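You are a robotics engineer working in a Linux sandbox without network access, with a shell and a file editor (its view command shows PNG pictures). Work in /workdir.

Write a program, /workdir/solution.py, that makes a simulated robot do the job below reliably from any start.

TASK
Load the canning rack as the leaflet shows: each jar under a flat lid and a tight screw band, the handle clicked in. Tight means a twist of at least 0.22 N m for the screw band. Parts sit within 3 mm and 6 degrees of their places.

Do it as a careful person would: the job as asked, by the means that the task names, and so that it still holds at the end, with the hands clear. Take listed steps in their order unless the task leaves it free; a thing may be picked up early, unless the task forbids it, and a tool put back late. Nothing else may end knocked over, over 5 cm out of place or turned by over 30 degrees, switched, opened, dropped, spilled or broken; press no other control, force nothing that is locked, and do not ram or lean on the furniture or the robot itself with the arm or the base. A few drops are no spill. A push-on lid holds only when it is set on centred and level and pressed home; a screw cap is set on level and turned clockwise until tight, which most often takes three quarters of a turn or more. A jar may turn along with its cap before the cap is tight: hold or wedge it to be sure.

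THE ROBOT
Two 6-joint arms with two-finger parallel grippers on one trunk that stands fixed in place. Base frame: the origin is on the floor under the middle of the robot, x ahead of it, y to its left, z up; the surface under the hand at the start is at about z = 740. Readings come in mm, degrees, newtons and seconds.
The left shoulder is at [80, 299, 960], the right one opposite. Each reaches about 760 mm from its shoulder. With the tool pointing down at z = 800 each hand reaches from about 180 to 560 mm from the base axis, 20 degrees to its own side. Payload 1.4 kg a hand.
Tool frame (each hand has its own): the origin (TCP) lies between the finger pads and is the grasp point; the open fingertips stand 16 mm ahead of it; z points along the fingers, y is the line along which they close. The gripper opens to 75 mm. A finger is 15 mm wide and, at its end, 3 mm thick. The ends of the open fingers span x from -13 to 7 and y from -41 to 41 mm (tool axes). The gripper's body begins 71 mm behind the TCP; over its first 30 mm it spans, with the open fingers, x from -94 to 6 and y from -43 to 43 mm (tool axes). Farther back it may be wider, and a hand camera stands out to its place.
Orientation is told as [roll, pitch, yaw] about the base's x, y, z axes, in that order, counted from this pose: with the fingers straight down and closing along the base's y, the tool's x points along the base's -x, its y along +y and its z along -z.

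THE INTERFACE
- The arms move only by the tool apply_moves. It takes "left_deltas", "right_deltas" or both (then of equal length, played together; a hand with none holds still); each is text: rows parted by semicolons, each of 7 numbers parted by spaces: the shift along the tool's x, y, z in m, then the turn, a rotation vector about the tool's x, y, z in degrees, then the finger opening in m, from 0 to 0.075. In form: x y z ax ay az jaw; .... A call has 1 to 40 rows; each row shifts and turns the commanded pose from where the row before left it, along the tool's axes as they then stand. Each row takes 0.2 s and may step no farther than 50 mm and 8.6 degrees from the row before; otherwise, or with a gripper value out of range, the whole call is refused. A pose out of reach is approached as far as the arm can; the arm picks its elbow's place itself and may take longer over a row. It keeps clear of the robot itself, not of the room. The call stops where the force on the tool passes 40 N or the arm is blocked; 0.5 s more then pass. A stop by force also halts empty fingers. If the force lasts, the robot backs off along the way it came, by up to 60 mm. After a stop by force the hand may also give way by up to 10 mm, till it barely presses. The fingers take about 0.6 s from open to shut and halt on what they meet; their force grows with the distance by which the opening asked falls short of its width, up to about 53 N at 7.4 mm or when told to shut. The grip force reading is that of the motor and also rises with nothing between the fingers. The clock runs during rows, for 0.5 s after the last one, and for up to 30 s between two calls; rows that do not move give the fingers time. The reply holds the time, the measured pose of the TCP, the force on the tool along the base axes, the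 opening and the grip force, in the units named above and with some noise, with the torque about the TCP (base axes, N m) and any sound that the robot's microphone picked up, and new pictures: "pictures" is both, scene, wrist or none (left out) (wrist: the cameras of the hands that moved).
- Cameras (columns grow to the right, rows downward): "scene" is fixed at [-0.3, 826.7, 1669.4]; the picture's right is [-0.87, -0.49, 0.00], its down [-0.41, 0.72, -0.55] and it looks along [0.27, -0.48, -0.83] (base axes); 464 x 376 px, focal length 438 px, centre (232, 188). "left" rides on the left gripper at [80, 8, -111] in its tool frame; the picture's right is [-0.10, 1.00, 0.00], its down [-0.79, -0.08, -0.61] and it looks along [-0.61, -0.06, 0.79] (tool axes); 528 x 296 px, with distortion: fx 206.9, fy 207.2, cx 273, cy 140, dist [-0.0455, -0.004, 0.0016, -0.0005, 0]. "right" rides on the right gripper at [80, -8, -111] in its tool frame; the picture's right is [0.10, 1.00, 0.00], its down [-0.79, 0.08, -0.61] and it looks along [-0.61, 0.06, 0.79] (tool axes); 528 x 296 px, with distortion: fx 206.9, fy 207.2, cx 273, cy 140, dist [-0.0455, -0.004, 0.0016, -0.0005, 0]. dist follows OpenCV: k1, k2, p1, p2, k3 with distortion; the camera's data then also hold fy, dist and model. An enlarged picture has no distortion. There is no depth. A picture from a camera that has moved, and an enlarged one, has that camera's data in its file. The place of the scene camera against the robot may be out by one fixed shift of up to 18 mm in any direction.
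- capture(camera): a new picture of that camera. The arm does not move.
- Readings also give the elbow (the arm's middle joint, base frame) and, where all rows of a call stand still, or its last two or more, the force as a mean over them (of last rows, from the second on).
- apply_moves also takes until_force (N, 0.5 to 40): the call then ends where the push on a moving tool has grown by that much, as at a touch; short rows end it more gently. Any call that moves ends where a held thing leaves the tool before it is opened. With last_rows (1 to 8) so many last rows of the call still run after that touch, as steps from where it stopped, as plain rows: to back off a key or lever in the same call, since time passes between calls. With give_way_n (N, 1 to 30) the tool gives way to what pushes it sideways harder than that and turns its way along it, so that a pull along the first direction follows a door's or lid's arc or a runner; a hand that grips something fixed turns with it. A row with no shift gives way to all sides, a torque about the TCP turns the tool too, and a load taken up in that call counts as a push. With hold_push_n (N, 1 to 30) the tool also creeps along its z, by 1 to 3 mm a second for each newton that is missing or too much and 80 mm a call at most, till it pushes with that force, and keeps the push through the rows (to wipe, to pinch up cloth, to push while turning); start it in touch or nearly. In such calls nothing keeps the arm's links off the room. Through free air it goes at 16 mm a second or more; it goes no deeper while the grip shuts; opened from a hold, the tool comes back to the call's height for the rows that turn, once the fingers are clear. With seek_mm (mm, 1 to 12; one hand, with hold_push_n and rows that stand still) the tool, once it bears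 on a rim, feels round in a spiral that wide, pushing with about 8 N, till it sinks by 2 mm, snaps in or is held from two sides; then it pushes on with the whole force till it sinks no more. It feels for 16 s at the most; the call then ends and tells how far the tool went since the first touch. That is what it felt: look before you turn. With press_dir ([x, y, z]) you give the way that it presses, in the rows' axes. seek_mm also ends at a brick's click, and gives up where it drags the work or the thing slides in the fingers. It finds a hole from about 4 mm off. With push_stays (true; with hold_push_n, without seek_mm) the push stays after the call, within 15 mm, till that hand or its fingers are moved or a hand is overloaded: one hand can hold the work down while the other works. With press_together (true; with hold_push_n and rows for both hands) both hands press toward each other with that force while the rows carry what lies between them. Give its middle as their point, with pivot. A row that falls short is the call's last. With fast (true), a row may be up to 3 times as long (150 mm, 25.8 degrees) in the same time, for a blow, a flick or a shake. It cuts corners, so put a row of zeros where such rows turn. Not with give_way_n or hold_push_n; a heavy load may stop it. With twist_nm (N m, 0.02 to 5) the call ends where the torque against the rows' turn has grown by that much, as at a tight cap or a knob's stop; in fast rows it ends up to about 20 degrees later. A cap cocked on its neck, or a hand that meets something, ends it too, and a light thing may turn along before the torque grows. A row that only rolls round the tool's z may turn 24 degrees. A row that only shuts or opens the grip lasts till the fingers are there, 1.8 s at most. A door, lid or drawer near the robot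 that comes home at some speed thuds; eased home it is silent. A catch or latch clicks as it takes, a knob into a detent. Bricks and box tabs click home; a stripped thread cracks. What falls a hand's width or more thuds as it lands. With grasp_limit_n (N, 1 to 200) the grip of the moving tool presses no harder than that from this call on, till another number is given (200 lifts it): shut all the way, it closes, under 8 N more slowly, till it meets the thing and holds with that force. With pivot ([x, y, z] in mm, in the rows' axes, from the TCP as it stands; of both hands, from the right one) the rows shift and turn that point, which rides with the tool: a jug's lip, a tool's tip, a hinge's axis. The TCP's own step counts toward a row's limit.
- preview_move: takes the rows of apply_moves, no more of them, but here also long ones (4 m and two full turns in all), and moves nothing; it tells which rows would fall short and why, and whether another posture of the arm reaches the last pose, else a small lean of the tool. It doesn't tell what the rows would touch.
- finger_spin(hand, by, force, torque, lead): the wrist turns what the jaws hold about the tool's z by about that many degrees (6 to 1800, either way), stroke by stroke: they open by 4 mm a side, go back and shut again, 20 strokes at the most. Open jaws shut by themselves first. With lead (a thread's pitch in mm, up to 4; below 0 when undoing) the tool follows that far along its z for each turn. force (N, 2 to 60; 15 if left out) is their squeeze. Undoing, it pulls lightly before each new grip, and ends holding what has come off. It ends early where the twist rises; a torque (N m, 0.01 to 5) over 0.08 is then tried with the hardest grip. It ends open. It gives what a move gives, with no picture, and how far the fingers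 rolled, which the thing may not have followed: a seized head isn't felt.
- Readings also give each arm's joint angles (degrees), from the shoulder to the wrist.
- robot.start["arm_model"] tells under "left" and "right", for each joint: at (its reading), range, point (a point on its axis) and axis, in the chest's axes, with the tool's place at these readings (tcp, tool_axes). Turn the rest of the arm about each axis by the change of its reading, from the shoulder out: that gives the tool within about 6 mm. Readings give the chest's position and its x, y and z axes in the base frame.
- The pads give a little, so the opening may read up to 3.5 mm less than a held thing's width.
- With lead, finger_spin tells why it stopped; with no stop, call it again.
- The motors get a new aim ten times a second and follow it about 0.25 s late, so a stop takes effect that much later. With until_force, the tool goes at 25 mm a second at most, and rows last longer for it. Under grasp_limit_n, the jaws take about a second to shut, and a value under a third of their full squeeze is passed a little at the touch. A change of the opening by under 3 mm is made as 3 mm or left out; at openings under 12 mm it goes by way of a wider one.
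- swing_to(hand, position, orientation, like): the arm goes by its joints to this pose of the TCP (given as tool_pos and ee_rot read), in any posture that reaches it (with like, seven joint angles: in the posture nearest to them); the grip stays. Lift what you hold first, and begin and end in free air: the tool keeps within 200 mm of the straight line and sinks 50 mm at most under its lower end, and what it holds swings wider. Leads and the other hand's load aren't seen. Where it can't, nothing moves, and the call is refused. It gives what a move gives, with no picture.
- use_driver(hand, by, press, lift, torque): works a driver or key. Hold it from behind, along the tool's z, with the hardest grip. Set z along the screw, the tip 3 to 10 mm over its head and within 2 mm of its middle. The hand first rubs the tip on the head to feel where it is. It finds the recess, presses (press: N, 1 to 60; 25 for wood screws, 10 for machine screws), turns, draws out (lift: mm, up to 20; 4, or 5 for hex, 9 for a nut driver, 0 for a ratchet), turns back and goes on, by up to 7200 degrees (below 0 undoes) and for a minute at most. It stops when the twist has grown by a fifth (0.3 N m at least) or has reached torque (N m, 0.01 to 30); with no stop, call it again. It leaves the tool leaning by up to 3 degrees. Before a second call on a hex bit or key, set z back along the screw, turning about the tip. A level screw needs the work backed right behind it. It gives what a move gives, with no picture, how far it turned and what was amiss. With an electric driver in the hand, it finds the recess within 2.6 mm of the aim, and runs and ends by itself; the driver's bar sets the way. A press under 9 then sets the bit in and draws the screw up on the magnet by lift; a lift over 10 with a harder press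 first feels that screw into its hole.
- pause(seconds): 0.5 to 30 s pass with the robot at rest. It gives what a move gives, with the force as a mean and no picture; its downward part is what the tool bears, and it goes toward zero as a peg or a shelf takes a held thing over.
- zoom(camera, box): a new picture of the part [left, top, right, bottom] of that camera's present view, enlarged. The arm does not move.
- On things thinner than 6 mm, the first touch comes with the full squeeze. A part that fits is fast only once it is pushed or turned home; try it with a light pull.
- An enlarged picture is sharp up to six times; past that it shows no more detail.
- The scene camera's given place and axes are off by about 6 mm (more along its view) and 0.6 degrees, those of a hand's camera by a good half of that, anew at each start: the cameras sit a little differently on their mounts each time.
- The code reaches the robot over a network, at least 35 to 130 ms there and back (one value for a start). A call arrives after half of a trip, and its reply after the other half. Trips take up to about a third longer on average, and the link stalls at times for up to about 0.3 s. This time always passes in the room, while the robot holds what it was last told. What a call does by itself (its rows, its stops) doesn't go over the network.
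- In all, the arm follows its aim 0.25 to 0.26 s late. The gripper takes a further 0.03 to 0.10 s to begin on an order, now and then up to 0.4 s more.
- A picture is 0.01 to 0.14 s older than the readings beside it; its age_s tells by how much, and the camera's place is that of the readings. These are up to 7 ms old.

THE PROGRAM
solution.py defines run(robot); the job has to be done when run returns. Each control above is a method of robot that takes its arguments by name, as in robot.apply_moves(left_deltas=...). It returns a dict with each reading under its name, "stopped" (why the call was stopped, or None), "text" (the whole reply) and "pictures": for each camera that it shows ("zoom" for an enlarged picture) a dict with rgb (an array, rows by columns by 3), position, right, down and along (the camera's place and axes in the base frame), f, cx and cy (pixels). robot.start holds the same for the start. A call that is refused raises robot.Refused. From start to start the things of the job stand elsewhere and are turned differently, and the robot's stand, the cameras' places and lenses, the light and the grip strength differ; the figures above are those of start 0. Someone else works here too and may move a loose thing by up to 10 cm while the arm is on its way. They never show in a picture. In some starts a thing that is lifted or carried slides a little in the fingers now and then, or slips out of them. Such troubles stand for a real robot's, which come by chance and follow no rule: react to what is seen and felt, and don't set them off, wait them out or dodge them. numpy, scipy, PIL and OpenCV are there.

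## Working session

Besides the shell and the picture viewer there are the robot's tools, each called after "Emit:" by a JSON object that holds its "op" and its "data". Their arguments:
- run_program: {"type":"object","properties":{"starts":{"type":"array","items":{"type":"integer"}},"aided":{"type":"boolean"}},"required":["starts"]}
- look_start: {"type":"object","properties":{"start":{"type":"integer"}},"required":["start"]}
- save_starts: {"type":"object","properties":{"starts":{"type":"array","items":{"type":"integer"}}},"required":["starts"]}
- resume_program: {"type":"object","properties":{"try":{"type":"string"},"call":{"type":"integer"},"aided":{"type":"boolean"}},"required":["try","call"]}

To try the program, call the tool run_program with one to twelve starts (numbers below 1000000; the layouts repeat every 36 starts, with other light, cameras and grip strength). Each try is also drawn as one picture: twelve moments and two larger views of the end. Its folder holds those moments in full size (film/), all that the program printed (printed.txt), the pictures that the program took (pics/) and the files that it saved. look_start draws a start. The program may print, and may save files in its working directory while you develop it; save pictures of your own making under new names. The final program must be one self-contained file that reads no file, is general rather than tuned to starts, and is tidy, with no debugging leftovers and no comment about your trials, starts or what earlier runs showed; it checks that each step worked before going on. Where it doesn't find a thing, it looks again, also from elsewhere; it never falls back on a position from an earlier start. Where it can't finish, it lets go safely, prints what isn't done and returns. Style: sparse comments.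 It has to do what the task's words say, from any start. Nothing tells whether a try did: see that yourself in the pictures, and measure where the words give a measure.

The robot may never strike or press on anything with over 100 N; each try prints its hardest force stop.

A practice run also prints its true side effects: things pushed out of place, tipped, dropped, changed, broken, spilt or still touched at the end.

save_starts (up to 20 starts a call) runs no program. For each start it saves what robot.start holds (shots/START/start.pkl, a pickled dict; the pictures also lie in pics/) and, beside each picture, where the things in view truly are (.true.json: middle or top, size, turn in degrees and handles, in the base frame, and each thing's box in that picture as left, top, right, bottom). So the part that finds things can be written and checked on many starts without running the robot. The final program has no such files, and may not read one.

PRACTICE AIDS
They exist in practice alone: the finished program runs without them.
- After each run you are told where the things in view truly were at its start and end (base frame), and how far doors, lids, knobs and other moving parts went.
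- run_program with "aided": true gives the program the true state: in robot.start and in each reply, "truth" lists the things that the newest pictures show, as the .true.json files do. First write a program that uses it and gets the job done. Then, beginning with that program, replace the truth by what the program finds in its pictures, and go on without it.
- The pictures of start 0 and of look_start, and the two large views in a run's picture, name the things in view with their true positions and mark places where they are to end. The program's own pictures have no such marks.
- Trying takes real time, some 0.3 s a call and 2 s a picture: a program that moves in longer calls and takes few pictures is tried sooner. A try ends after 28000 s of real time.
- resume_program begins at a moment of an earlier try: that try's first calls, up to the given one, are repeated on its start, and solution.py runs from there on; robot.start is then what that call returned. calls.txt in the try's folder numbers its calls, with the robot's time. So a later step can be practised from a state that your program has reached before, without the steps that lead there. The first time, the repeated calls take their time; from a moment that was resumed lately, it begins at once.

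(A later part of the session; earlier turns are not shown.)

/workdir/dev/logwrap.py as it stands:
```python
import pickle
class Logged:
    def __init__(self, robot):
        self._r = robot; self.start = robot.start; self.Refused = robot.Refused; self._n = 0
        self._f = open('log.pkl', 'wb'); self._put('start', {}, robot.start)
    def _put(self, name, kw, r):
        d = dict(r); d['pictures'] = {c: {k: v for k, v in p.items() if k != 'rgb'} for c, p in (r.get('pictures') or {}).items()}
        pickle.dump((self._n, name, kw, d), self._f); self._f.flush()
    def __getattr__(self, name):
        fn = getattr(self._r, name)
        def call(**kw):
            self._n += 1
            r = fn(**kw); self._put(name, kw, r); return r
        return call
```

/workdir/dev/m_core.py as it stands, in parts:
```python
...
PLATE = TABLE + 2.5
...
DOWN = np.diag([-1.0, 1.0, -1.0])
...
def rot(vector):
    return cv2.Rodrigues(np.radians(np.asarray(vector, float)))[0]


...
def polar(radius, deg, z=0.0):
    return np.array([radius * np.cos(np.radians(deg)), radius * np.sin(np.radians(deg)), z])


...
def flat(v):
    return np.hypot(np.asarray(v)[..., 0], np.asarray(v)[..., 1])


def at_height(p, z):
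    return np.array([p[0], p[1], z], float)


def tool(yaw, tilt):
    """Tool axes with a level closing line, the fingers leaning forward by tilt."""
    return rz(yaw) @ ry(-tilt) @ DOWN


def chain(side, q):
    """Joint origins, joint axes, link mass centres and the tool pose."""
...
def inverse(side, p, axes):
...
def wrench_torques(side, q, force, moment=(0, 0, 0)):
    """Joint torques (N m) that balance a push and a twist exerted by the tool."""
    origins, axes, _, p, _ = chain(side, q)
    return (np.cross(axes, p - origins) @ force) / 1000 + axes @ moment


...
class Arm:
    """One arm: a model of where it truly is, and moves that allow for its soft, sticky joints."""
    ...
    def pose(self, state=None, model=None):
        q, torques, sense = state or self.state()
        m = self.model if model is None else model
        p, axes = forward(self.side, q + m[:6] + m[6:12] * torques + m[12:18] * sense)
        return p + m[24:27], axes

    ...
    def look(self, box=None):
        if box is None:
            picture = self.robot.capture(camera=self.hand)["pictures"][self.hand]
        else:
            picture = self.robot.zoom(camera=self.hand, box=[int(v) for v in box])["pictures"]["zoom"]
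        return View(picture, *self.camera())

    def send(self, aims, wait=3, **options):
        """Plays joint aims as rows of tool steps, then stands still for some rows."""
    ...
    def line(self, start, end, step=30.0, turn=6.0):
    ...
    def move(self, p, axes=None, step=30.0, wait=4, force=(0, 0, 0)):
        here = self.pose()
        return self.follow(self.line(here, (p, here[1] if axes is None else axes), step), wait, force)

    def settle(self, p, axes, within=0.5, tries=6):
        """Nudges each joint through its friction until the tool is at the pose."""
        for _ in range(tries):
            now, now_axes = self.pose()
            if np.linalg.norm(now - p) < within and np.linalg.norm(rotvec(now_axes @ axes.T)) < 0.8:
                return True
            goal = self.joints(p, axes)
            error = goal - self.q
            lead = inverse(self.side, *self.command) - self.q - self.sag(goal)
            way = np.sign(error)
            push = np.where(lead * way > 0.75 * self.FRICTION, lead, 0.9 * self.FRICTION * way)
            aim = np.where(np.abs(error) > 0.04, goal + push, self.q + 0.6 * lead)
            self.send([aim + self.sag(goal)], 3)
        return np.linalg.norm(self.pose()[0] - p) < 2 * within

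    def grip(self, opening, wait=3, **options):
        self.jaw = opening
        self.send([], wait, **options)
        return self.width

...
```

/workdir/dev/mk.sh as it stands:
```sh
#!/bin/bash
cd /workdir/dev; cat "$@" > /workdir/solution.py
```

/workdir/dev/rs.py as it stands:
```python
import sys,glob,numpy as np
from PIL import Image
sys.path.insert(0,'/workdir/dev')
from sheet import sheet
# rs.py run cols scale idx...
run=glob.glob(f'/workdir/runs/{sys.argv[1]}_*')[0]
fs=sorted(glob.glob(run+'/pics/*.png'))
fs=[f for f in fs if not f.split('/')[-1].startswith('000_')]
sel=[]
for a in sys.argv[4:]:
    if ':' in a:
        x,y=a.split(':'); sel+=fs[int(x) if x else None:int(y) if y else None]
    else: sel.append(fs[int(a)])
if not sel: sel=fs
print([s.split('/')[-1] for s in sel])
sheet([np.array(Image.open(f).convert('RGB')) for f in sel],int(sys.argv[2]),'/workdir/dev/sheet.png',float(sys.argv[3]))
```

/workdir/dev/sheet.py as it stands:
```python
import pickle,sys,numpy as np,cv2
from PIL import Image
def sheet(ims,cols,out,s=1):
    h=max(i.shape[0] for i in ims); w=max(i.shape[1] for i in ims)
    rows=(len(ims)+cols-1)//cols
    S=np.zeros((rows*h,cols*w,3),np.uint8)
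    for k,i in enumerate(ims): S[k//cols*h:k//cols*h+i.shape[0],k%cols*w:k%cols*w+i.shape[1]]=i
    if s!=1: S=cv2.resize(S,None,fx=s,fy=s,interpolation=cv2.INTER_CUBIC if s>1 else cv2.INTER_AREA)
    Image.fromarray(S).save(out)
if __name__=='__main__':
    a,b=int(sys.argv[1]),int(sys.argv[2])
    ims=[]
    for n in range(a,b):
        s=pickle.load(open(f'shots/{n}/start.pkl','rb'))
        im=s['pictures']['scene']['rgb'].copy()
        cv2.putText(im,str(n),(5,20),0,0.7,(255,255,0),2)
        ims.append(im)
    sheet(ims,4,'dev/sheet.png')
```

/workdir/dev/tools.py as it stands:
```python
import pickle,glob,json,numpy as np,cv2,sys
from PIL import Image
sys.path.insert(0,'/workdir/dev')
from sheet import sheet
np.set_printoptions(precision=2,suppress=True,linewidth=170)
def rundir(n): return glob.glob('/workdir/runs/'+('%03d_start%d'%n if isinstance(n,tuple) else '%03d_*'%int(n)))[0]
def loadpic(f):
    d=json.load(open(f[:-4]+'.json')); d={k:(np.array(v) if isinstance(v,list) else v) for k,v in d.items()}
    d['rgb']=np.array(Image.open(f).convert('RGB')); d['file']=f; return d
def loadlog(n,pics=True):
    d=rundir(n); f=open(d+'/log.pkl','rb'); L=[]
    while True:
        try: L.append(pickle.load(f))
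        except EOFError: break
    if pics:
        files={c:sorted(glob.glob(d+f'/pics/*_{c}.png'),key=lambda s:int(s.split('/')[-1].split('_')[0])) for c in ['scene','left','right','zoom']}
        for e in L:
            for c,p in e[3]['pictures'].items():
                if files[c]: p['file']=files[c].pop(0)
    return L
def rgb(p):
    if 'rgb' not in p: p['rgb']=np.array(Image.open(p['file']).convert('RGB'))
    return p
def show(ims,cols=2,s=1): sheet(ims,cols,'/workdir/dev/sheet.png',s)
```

Emit:
{"op": "run_program", "data": {"starts": [0], "aided": true}}

```text
start 0: the program ran to its end; ended at 108 s after 65 calls; force stops 0; side effects: none; picture: runs/006_start0/film.png
truly, at the start (base frame, mm): canning rack middle [404.0, 290.0, 759.0], turned -88.0 degrees; filled jelly jar middle [262.0, 701.0, 787.0], turned 49.0 degrees; flat jar lid middle [268.0, 80.0, 770.0], turned 180.0 degrees; filled jelly jar middle [273.0, 593.0, 787.0], turned -125.0 degrees; flat jar lid middle [268.0, -10.0, 770.0], turned 180.0 degrees; filled jelly jar middle [295.0, 499.0, 787.0], turned -10.0 degrees; flat jar lid middle [268.0, -100.0, 770.0], turned 180.0 degrees; filled jelly jar middle [403.0, 739.0, 787.0], turned 65.0 degrees; flat jar lid middle [352.0, 80.0, 770.0], turned 180.0 degrees; filled jelly jar middle [418.0, 625.0, 787.0], turned -91.0 degrees; flat jar lid middle [352.0, -10.0, 770.0], turned 180.0 degrees; filled jelly jar middle [380.0, 511.0, 787.0], turned 75.0 degrees; flat jar lid middle [352.0, -100.0, 770.0], turned 180.0 degrees; screw band middle [436.0, 80.0, 757.0], turned -180.0 degrees; screw band middle [357.0, 28.0, 757.0], turned 122.0 degrees; screw band middle [393.0, -95.0, 757.0], turned -131.0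 degrees
truly, at the end (base frame, mm): canning rack middle [404.0, 290.0, 759.0], turned -88.0 degrees; filled jelly jar middle [262.0, 701.0, 787.0], turned 49.0 degrees; flat jar lid middle [268.0, 80.0, 770.0], turned 180.0 degrees; filled jelly jar middle [273.0, 593.0, 787.0], turned -125.0 degrees; flat jar lid middle [268.0, -10.0, 770.0], turned 180.0 degrees; filled jelly jar middle [295.0, 499.0, 787.0], turned -10.0 degrees; flat jar lid middle [268.0, -100.0, 770.0], turned 180.0 degrees; filled jelly jar middle [403.0, 739.0, 787.0], turned 65.0 degrees; flat jar lid middle [352.0, 80.0, 770.0], turned 180.0 degrees; filled jelly jar middle [418.0, 625.0, 787.0], turned -91.0 degrees; flat jar lid middle [352.0, -10.0, 770.0], turned 180.0 degrees; filled jelly jar middle [380.0, 511.0, 787.0], turned 75.0 degrees; flat jar lid middle [352.0, -100.0, 770.0], turned 180.0 degrees; screw band middle [436.0, 80.0, 757.0], turned -180.0 degrees; screw band middle [357.0, 28.0, 757.0], turned 122.0 degrees; screw band middle [393.0, -95.0, 757.0], turned -131.0 degrees
cal 0 -10 [428. 278. 917.] 23 [403.1 288.4  32.7] 0.16
cal 70 0 [411. 274. 918.] 25 [402.5 290.9  32.7] 0.15
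cal 60 12 [403. 263. 900.] 18 [401.6 291.3  32.3] 0.18
cal 0 25 [365. 280. 853.] 20 [403.  291.6  32.4] 0.3
cal -60 12 [392. 302. 900.] 18 [401.9 291.8  32. ] 0.37
cal -70 0 [398. 293. 918.] 24 [402.2 292.1  32.2] 0.38
cal 0 0 [419. 278. 851.] 21 [402.6 291.8  32.4] 0.36
[ 0.04 -2.48  0.4   1.43  1.54  1.67 -0.   -0.13 -0.23 -0.52 -0.69 -0.   -0.12 -0.05 -0.04 -0.12 -0.1  -0.06 -0.84  0.96  1.73 -0.14  0.46 -0.05 10.98 -2.72
 -7.26]
[-0.6 -0.1 -2.7] [-0.3 -0.3 -0.8] [ 0.  -0.2  0. ] [ 0.  -0.2  0. ] [ 0.  -0.2  0. ]
[-3.7 -0.9 -4.2] [-2.4  1.1 -1. ] [ 1.4 -0.1  1.2] [0.4 0.2 0.5] [-1.4  0.1 -0.7]
[-0.5 -0.7 -0.3] [-0.8  0.9 -0.2] [-0.1 -0.1 -0.2] [-0.1 -0.1 -0.2] [-0.1 -0.1 -0.2]
[-0.9 -1.1  0.4] [-0.2  1.5  0.4] [-0.6  0.3 -1.1] [-0.8  0.1 -0.7] [-1.8 -0.  -1.3]
[-1.5  0.4  2. ] [-2.1  0.5 -1.4] [ 0.2  0.6 -0.7] [ 0.1  0.5 -0.5] [ 0.1  0.4 -0.5]
[-1.3  0.1 -3.2] [0.7 0.3 2.3] [-3.2  0.1 -1. ] [-1.1  0.  -0.4] [-3.4 -0.  -1.5]
[-2.8  0.7 -0.8] [-0.8  1.2 -2.5] [-0.6  0.2 -1.6] [-0.9  0.3 -1.2] [-0.2  0.6  0.3]
[-2.1  0.  -2.3] [-1.5  0.6 -1.7] [ 0.1 -0.4  0.5] [-0.  0. -0.] [-0.  0. -0.]
every row is in reach
[261.21 166.26]
(array([330.47, 130.27, 951.78]), array([[-1.  , -0.  , -0.01],
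       [-0.  ,  1.  , -0.  ],
       [ 0.01, -0.  , -1.  ]])) [ 333.97 -104.92 1015.74] [[-1.   -0.08 -0.06]
 [-0.08  0.38  0.92]
 [-0.05  0.92 -0.39]]
```

```bash
cd /workdir; head -14 runs/006*/printed.txt; python3 dev/rs.py 006 3 1.2 -5:
```

```text
cal 0 -10 [428. 278. 917.] 23 [403.1 288.4  32.7] 0.16
cal 70 0 [411. 274. 918.] 25 [402.5 290.9  32.7] 0.15
cal 60 12 [403. 263. 900.] 18 [401.6 291.3  32.3] 0.18
cal 0 25 [365. 280. 853.] 20 [403.  291.6  32.4] 0.3
cal -60 12 [392. 302. 900.] 18 [401.9 291.8  32. ] 0.37
cal -70 0 [398. 293. 918.] 24 [402.2 292.1  32.2] 0.38
cal 0 0 [419. 278. 851.] 21 [402.6 291.8  32.4] 0.36
[ 0.04 -2.48  0.4   1.43  1.54  1.67 -0.   -0.13 -0.23 -0.52 -0.69 -0.   -0.12 -0.05 -0.04 -0.12 -0.1  -0.06 -0.84  0.96  1.73 -0.14  0.46 -0.05 10.98 -2.72
 -7.26]
[-0.6 -0.1 -2.7] [-0.3 -0.3 -0.8] [ 0.  -0.2  0. ] [ 0.  -0.2  0. ] [ 0.  -0.2  0. ]
[-3.7 -0.9 -4.2] [-2.4  1.1 -1. ] [ 1.4 -0.1  1.2] [0.4 0.2 0.5] [-1.4  0.1 -0.7]
[-0.5 -0.7 -0.3] [-0.8  0.9 -0.2] [-0.1 -0.1 -0.2] [-0.1 -0.1 -0.2] [-0.1 -0.1 -0.2]
[-0.9 -1.1  0.4] [-0.2  1.5  0.4] [-0.6  0.3 -1.1] [-0.8  0.1 -0.7] [-1.8 -0.  -1.3]
[-1.5  0.4  2. ] [-2.1  0.5 -1.4] [ 0.2  0.6 -0.7] [ 0.1  0.5 -0.5] [ 0.1  0.4 -0.5]
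['069_zoom.png', '072_zoom.png', '074_zoom.png', '081_right.png', '082_zoom.png']
```

View /workdir/dev/sheet.png

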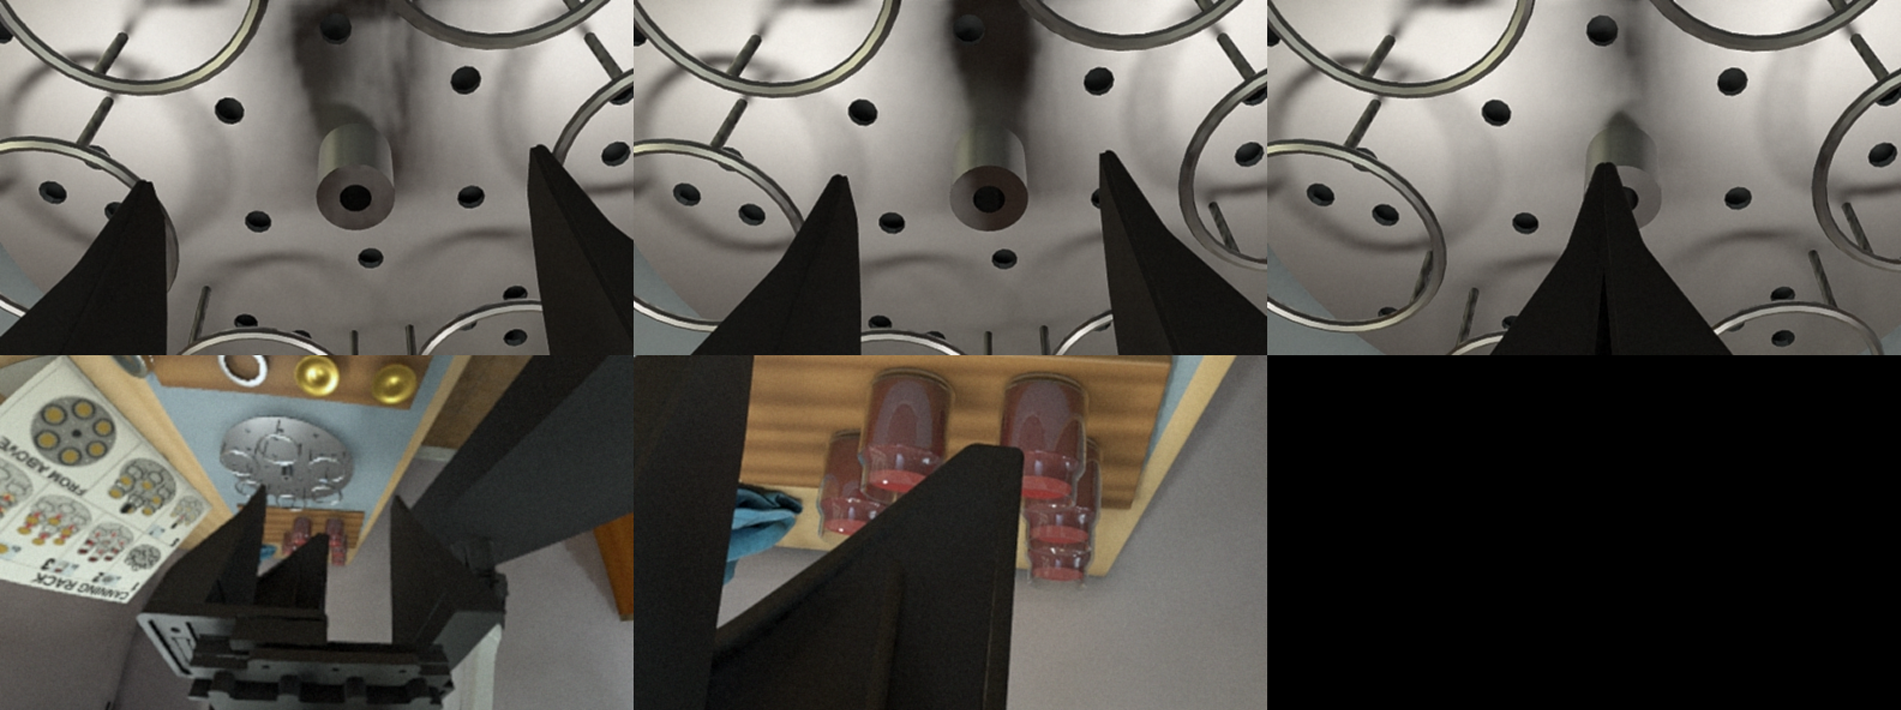

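```bash
cd /workdir/dev; python3 - <<'E'
s=open('logwrap.py').read()
s=s.replace("import pickle","import pickle, time").replace("d = dict(r);","d = dict(r); d['wall'] = time.time(); d['cpu'] = time.process_time(); d['note'] = self.note; self.note = None;").replace("self._n = 0","self._n = 0; self.note = None")
open('logwrap.py','w').write(s)
import pickle,glob,numpy as np
m,r=pickle.load(open(glob.glob('../runs/006*/cal.pkl')[0],'rb'))
open('cal0.py','w').write(f"MODEL0=np.array({m.round(4).tolist()});RACK0=np.array({r.round(2).tolist()})\n")
E
cat > exp4.py <<'E'
def run(robot):
    robot=Logged(robot); np.set_printoptions(precision=2,suppress=True,linewidth=160)
    L,R=Arm(robot,'left'),Arm(robot,'right'); L.model=MODEL0; rack=RACK0
    R.move(np.array([250,-380,1000.]),tool(-20,0))
    rng=np.random.default_rng(0); D=[]
    def probe(n,tag):
        for k in range(n):
            q0=L.q.copy(); lead=rng.uniform(-1,1,6)*L.FRICTION*2
            if k%2: lead=-np.sign(D[-1][2])*np.abs(lead)
            L.send([q0+lead],2); q1=L.q.copy(); f=L.reply['left_force']
            L.send([q1],2); D.append((tag,q0,lead,q1,L.q.copy(),f))
    L.move(at_height(rack,870),tool(0,10)); probe(24,0)
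    L.move(at_height(rack,870)+[170,0,0],tool(0,28)); probe(16,1)
    off=np.r_[rack[:2]-[404,290],0]
    j=np.array([380,511,824.])+off; ax=tool(33,10)
    L.move(at_height(rack,920),ax)
    L.move(j+[0,0,100],ax,wait=6); L.look()
    L.move(j+[0,0,40],ax,wait=6); L.look(); L.look([160,20,380,150])
    L.move(j+[0,0,-12],ax,step=8); L.settle(j+[0,0,-12],ax); L.look()
    print('w',L.grip(0,grasp_limit_n=30),L.reply['left_gripper_force'],L.pose()[0]-j); L.look()
    L.move(j+[0,0,50],ax,step=8); print(L.pose()[0]-j,L.reply['left_force'],L.reply['left_mean force']); L.look([160,20,380,190])
    L.move(j+[0,0,100],ax,step=8); probe(16,2)
    pickle.dump((D,L.command),open('D.pkl','wb')); print(robot._n)
E
./mk.sh m_core.py logwrap.py cal0.py exp4.py
```

```text
(no output)
```

Emit:
{"op": "run_program", "data": {"starts": [0], "aided": true}}

```text
start 0: the program ran to its end; ended at 173 s after 131 calls; force stops 0; side effects: rack jar is still touched; picture: runs/007_start0/film.png
truly, at the start (base frame, mm): canning rack middle [404.0, 290.0, 759.0], turned -88.0 degrees; filled jelly jar middle [262.0, 701.0, 787.0], turned 49.0 degrees; flat jar lid middle [268.0, 80.0, 770.0], turned 180.0 degrees; filled jelly jar middle [273.0, 593.0, 787.0], turned -125.0 degrees; flat jar lid middle [268.0, -10.0, 770.0], turned 180.0 degrees; filled jelly jar middle [295.0, 499.0, 787.0], turned -10.0 degrees; flat jar lid middle [268.0, -100.0, 770.0], turned 180.0 degrees; filled jelly jar middle [403.0, 739.0, 787.0], turned 65.0 degrees; flat jar lid middle [352.0, 80.0, 770.0], turned 180.0 degrees; filled jelly jar middle [418.0, 625.0, 787.0], turned -91.0 degrees; flat jar lid middle [352.0, -10.0, 770.0], turned 180.0 degrees; filled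 jelly jar middle [380.0, 511.0, 787.0], turned 75.0 degrees; flat jar lid middle [352.0, -100.0, 770.0], turned 180.0 degrees; screw band middle [436.0, 80.0, 757.0], turned -180.0 degrees; screw band middle [357.0, 28.0, 757.0], turned 122.0 degrees; screw band middle [393.0, -95.0, 757.0], turned -131.0 degrees
truly, at the end (base frame, mm): canning rack middle [404.0, 290.0, 759.0], turned -88.0 degrees; filled jelly jar middle [262.0, 701.0, 787.0], turned 49.0 degrees; flat jar lid middle [268.0, 80.0, 770.0], turned 180.0 degrees; filled jelly jar middle [273.0, 593.0, 787.0], turned -125.0 degrees; flat jar lid middle [268.0, -10.0, 770.0], turned 180.0 degrees; filled jelly jar middle [295.0, 499.0, 787.0], turned -10.0 degrees; flat jar lid middle [268.0, -100.0, 770.0], turned 180.0 degrees; filled jelly jar middle [403.0, 739.0, 787.0], turned 65.0 degrees; flat jar lid middle [352.0, 80.0, 770.0], turned 180.0 degrees; filled jelly jar middle [418.0, 625.0, 787.0], turned -91.0 degrees; flat jar lid middle [352.0, -10.0, 770.0], turned 180.0 degrees; filled jelly jar middle [362.0, 501.0, 840.0], turned 74.0 degrees; flat jar lid middle [352.0, -100.0, 770.0], turned 180.0 degrees; screw band middle [436.0, 80.0, 757.0], turned -180.0 degrees; screw band middle [357.0, 28.0, 757.0], turned 122.0 degrees; screw band middle [393.0, -95.0, 757.0], turned -131.0 degrees
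w 55.2 31.2 [ -0.32  -0.12 -12.15]
[-3.09 -3.1  40.63] [0.5, -0.1, -3.8] [-0.03, -0.22, -3.21]
131
```

```bash
cd /workdir/dev; python3 -c "import matplotlib; print(matplotlib.__version__)"; cat > a6.py <<'E'
from tools import *
L=loadlog(7)
w=np.diff([e[3]['wall'] for e in L]); nm=np.array([e[1] for e in L[1:]])
for k in set(nm): print(k,(nm==k).sum(),w[nm==k].mean(),np.median(w[nm==k]))
print('total',w.sum())
D,_=pickle.load(open(rundir(7)+'/D.pkl','rb'))
ims=[]
for j in range(6):
    im=np.full((300,400,3),255,np.uint8); F=[0.3,1.05,1,.7,.5,.5][j]; s=90/F
    cv2.line(im,(0,150),(400,150),(200,)*3);cv2.line(im,(200,0),(200,300),(200,)*3)
    for x in (-1,1): cv2.line(im,(200+90*x,150),(200+200*x,150-110*x),(200,)*3)
    for tag,q0,lead,q1,q2,f in D:
        col=[(255,0,0),(0,160,0),(0,0,255)][tag]
        cv2.circle(im,(int(200+lead[j]*s),int(150-(q1-q0)[j]*s)),3,col,-1); cv2.line(im,(int(200+lead[j]*s),int(150-(q1-q0)[j]*s)),(int(200+lead[j]*s),int(150-(q2-q0)[j]*s)),col)
    ims.append(im)
P=[rgb(p)['rgb'] for e in L[1:] for p in e[3]['pictures'].values()]
show(ims+P,3)
E
python3 a6.py
```

```text
capture 4 1.0027669668197632 0.9610080718994141
apply_moves 125 1.6400375785827637 1.413329839706421
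zoom 2 1.0721451044082642 1.0721451044082642
total 211.16005539894104Traceback (most recent call last):
  File "<string>", line 1, in <module>
    import matplotlib; print(matplotlib.__version__)
    ^^^^^^^^^^^^^^^^^
ModuleNotFoundError: No module named 'matplotlib'
```

View /workdir/dev/sheet.png

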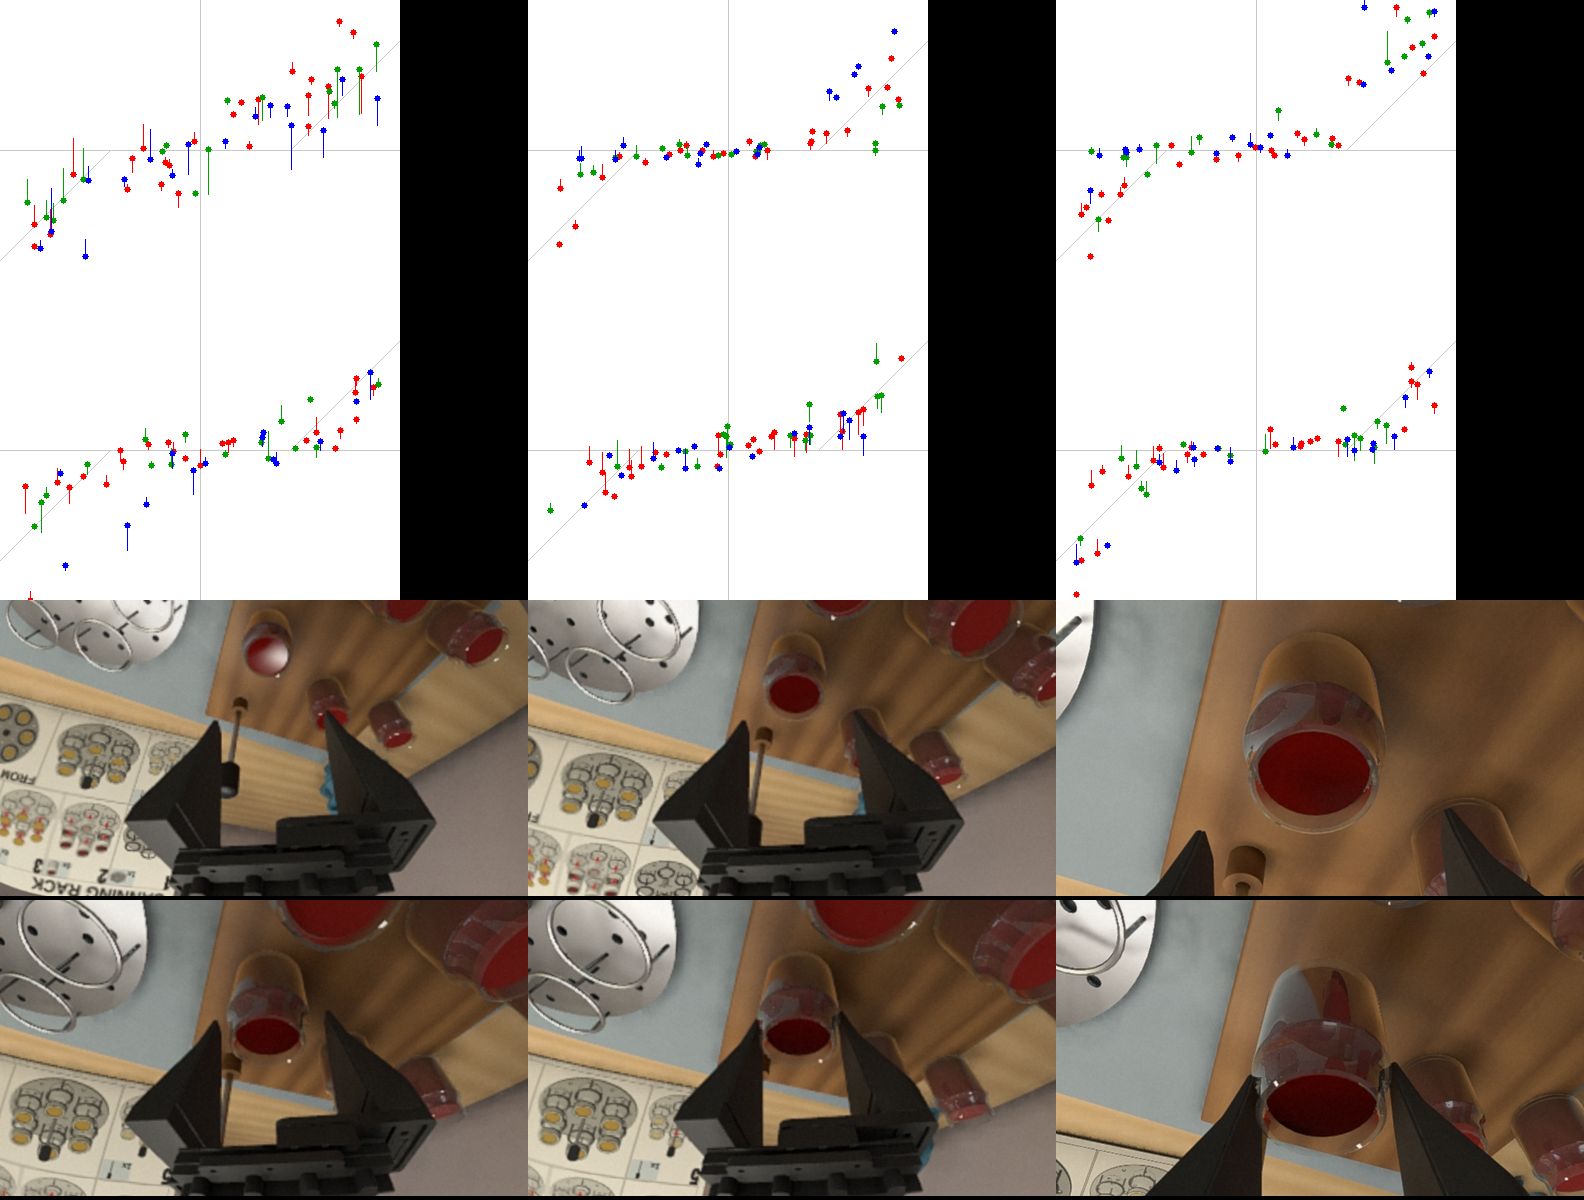

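```bash
cd /workdir/dev; cat > a7.py <<'E'
from tools import *; from m_core import *
def pose_of(r,h): return np.array(r[h+'_tool_pos']),Rotation.from_euler('xyz',r[h+'_ee_rot'],degrees=True).as_matrix()@DOWN
L=loadlog(7,False); p,R=pose_of(L[0][3],'left'); X=[];Y=[]
for n,name,kw,r in L:
    if 'left_deltas' in kw:
        for row in kw['left_deltas'].split(';'):
            v=np.array(row.split(),float); p=p+R@v[:3]*1000; R=R@rot(v[3:6])
        q=inverse(1,*pose_of(r,'left')); X.append(inverse(1,p,R)-q); Y.append(wrench_torques(1,q,np.array(r.get('left_mean force',r['left_force'])),np.array(r['left_torque'])))
X=np.array(X)[:88];Y=np.array(Y)[:88]
for j in range(6):
    k=np.polyfit(np.radians(X[:,j]),Y[:,j],1); print(j,k,np.std(Y[:,j]-np.polyval(k,np.radians(X[:,j]))))
E
python3 a7.py
python3 - <<'E'
s=open('m_core.py').read()
a=s.index("    def settle("); b=s.index("    def grip(")
s=s[:a]+'''    def point(self, offset):
        p, axes = self.pose()
        return p + axes @ offset

    def lead(self):
        return inverse(self.side, *self.command) - self.q

    def trim(self, target, offset, within=0.4, tries=5, force=(0, 0, 0)):
        """Brings a point that rides with the tool over the target, with the wrist, which sticks least."""
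        for _ in range(tries):
            error = (target - self.point(offset))[:2]
            if flat(error) < within:
                return True
            origins, axes = chain(self.side, self.q)[:2]
            here = self.read[0] + self.read[1] @ offset
            slope = np.radians(np.cross(axes[3:5], here - origins[3:5])[:, :2].T)
            step = np.zeros(6)
            step[3:5] = np.clip(np.linalg.solve(slope, error), -2, 2)
            sag = self.sag(self.q, force)
            lead, way = self.lead() - sag, np.sign(step)
            push = np.where(lead * way > 0.8 * self.FRICTION, lead, self.FRICTION * way)
            self.send([self.q + sag + np.where(np.abs(step) > 0.04, step + push, 0.3 * lead)], 2)
        return flat(target - self.point(offset)) < 2 * within

'''+s[b:]
open('m_core.py','w').write(s)
E
cat > exp5.py <<'E'
def T(robot,name,near):
    r=robot.capture(camera='scene')
    c=[t for t in r['truth'] if name in t['name']]
    t=min(c,key=lambda t:flat(np.array(t['centre'])-at_height(near,0))); return t['centre'],t['yaw'],t['tilt']
def run(robot):
    robot=Logged(robot); np.set_printoptions(precision=1,suppress=True,linewidth=160)
    L,R=Arm(robot,'left'),Arm(robot,'right'); L.model=MODEL0; rack=RACK0; Z=np.zeros(3)
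    R.move(np.array([250,-380,1000.]),tool(-20,0))
    off=np.r_[rack[:2]-[404,290],0]
    j=np.array([380,511,824.])+off; ax=tool(33,10)
    L.move(j+[0,0,100],ax); L.move(j+[0,0,-12],ax,step=15); L.trim(j,Z)
    L.grip(0,grasp_limit_n=30); L.load=2.0; h=L.pose()[1].T@(j-L.pose()[0])
    L.move(j+[0,0,90],ax,step=15,wait=1)
    ring=at_height(rack,PLATE+74)+polar(85,rack[2]+60); ax=tool(12,10)
    L.move(ring+[0,0,90]-ax@h,ax,wait=1); L.move(ring+[0,0,42]-ax@h,ax,step=10); print('a',L.point(h)-ring)
    L.trim(ring,h); print('b',L.point(h)-ring); L.look()
    L.move(ring+[0,0,20]-ax@h,ax,step=6,wait=2); print('c',L.point(h)-ring)
    L.move(ring+[0,0,-5]-ax@h,ax,step=6); print('d',L.point(h)-ring,L.reply['left_mean force'])
    L.load=0; L.grip(68); print('e',L.point(h)-ring,L.reply['text'][-200:] if 'sound' in L.reply['text'] else '')
    L.jaw=75; L.move(ring+[0,0,40],ax,step=15); L.look(); L.look([160,20,380,150]); print('jar',T(robot,'jar',ring),ring-off,robot._n)
    lid=np.array([352,80,770.])+off; ax=tool(-30,10); G=np.array([1,0,12.])
    L.move(ring+[0,0,60],ax,wait=0); L.move(at_height(lid,875),ax); L.look(); L.move(lid+[0,0,15]-ax@G,ax,step=15); L.look([160,20,380,150]); L.jaw=62
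    L.move(lid-ax@G,ax,step=5); L.trim(lid,G); print('f',L.point(G)-lid); L.look([160,50,380,180])
    print('w',L.grip(0,grasp_limit_n=10),L.reply['left_gripper_force']); h=L.pose()[1].T@(lid-L.pose()[0])
    L.move(at_height(lid,850),ax,step=15); L.look([160,50,380,180]); ax=tool(12,10)
    L.move(ring+[0,0,25]-ax@h,ax); L.look([160,50,380,180]); L.move(ring+[0,0,7]-ax@h,ax,step=5); L.trim(ring,h); print('g',L.point(h)-ring); L.look([160,50,380,180])
    L.move(ring+[0,0,-2]-ax@h,ax,step=3); print('h',L.point(h)-ring); L.trim(ring,h);  print('i',L.point(h)-ring); L.look([160,50,380,180])
    L.grip(62); L.move(ring+[0,0,30],ax,step=10); L.look([160,20,380,150]); print('lid',T(robot,'lid',ring),robot._n)
    band=np.array([436,80,757.])+off; ax=tool(-30,10); L.jaw=70
    L.move(ring+[0,0,60],ax,wait=0); L.move(at_height(band,875),ax); L.look(); L.move(band+[0,0,25]-ax@G,ax,step=15); L.look([160,20,380,150])
    L.move(band+[0,0,1]-ax@G,ax,step=5); L.trim(band,G); print('j',L.point(G)-band)
    print('w',L.grip(0,grasp_limit_n=20),L.reply['left_gripper_force']); h=L.pose()[1].T@(band-L.pose()[0])
    L.move(at_height(band,860),ax,step=15); L.look([160,50,380,180]); ax=tool(60,10)
    L.move(ring+[0,0,35]-ax@h,ax); L.move(ring+[0,0,15]-ax@h,ax,step=5); L.trim(ring,h); print('k',L.point(h)-ring); L.look([160,50,380,180])
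    print(robot._n,h); pickle.dump((L.command,h,ring),open('S.pkl','wb'))
E
./mk.sh m_core.py logwrap.py cal0.py exp5.py
```

```text
0 [-9.47 -0.  ] 0.08353758454991153
1 [ 1. -0.] 0.21102441814562145
2 [-29.95  -0.04] 0.23081014196423819
3 [2.47 0.01] 0.28068952568647687
4 [-0.82  0.  ] 0.03998627540128294
5 [-0.7 -0. ] 0.02544707273300253
```

Emit:
{"op": "run_program", "data": {"starts": [0], "aided": true}}

```text
start 0: the program ran to its end; ended at 119 s after 75 calls; force stops 0; side effects: rack band is still touched; picture: runs/008_start0/film.png
truly, at the start (base frame, mm): canning rack middle [404.0, 290.0, 759.0], turned -88.0 degrees; filled jelly jar middle [262.0, 701.0, 787.0], turned 49.0 degrees; flat jar lid middle [268.0, 80.0, 770.0], turned 180.0 degrees; filled jelly jar middle [273.0, 593.0, 787.0], turned -125.0 degrees; flat jar lid middle [268.0, -10.0, 770.0], turned 180.0 degrees; filled jelly jar middle [295.0, 499.0, 787.0], turned -10.0 degrees; flat jar lid middle [268.0, -100.0, 770.0], turned 180.0 degrees; filled jelly jar middle [403.0, 739.0, 787.0], turned 65.0 degrees; flat jar lid middle [352.0, 80.0, 770.0], turned 180.0 degrees; filled jelly jar middle [418.0, 625.0, 787.0], turned -91.0 degrees; flat jar lid middle [352.0, -10.0, 770.0], turned 180.0 degrees; filled jelly jar middle [380.0, 511.0, 787.0], turned 75.0 degrees; flat jar lid middle [352.0, -100.0, 770.0], turned 180.0 degrees; screw band middle [436.0, 80.0, 757.0], turned -180.0 degrees; screw band middle [357.0, 28.0, 757.0], turned 122.0 degrees; screw band middle [393.0, -95.0, 757.0], turned -131.0 degrees
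truly, at the end (base frame, mm): canning rack middle [404.0, 290.0, 759.0], turned -88.0 degrees; filled jelly jar middle [262.0, 701.0, 787.0], turned 49.0 degrees; flat jar lid middle [268.0, 80.0, 770.0], turned 180.0 degrees; filled jelly jar middle [273.0, 593.0, 787.0], turned -125.0 degrees; flat jar lid middle [268.0, -10.0, 770.0], turned 180.0 degrees; filled jelly jar middle [295.0, 499.0, 787.0], turned -10.0 degrees; flat jar lid middle [268.0, -100.0, 770.0], turned 180.0 degrees; filled jelly jar middle [403.0, 739.0, 787.0], turned 65.0 degrees; flat jar lid middle [398.0, 374.0, 749.0], turned -139.0 degrees; filled jelly jar middle [418.0, 625.0, 787.0], turned -91.0 degrees; flat jar lid middle [352.0, -10.0, 770.0], turned 180.0 degrees; filled jelly jar middle [461.0, 533.0, 787.0], turned 71.0 degrees; flat jar lid middle [352.0, -100.0, 770.0], turned 180.0 degrees; screw band middle [402.0, 380.0, 832.0], turned -90.0 degrees; screw band middle [357.0, 28.0, 757.0], turned 122.0 degrees; screw band middle [393.0, -95.0, 757.0], turned -131.0 degrees
a [ 1.6 -0.4 45.1]
b [ 0.  -0.2 45.5]
c [ 0.   0.3 23.5]
d [ 1.9  0.5 -2.8] [0.27, -0.09, 0.76]
e [ 2.   0.4 -2.5] 
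jar ([295.0, 499.0, 787.0], -10.0, 0) [400.4 374.9 816.5] 23
f [-0.1  0.3 -1. ]
w 47.4 13.7
g [-1.2 -0.3  6.9]
h [-4.2 -0.7 -2.6]
i [ 0.5  0.2 -2.3]
lid ([398.0, 374.0, 749.0], -139.0, 0) 57
j [-0.2  0.6  2.5]
w 53.7 16.2
k [-0.3  0.1 13.9]
75 [ 1.  -0.4 14.7]
```

```bash
cd /workdir/dev; cat > pl.py <<'E'
from tools import *
# pl.py run[:start] cols scale [from to] : wrist/zoom pictures of a log, labelled with call numbers
a=sys.argv[1].split(':'); L=loadlog((int(a[0]),int(a[1])) if len(a)>1 else int(a[0]))
sel=sys.argv[4:]
def want(n):
    if not sel: return True
    for s in sel:
        if '-' in s:
            x,y=s.split('-')
            if int(x)<=n<=int(y): return True
        elif int(s)==n: return True
ims=[]
for n,name,kw,r in L[1:]:
    for c,p in r['pictures'].items():
        if (c!='scene' or sel) and want(n):
            im=rgb(p)['rgb'].copy(); cv2.putText(im,str(n),(4,16),0,.55,(0,255,255),2); ims.append(im)
show(ims[:30],int(sys.argv[2]),float(sys.argv[3]))
E
python3 pl.py 8 3 1.1
```

```text
(no output)
```

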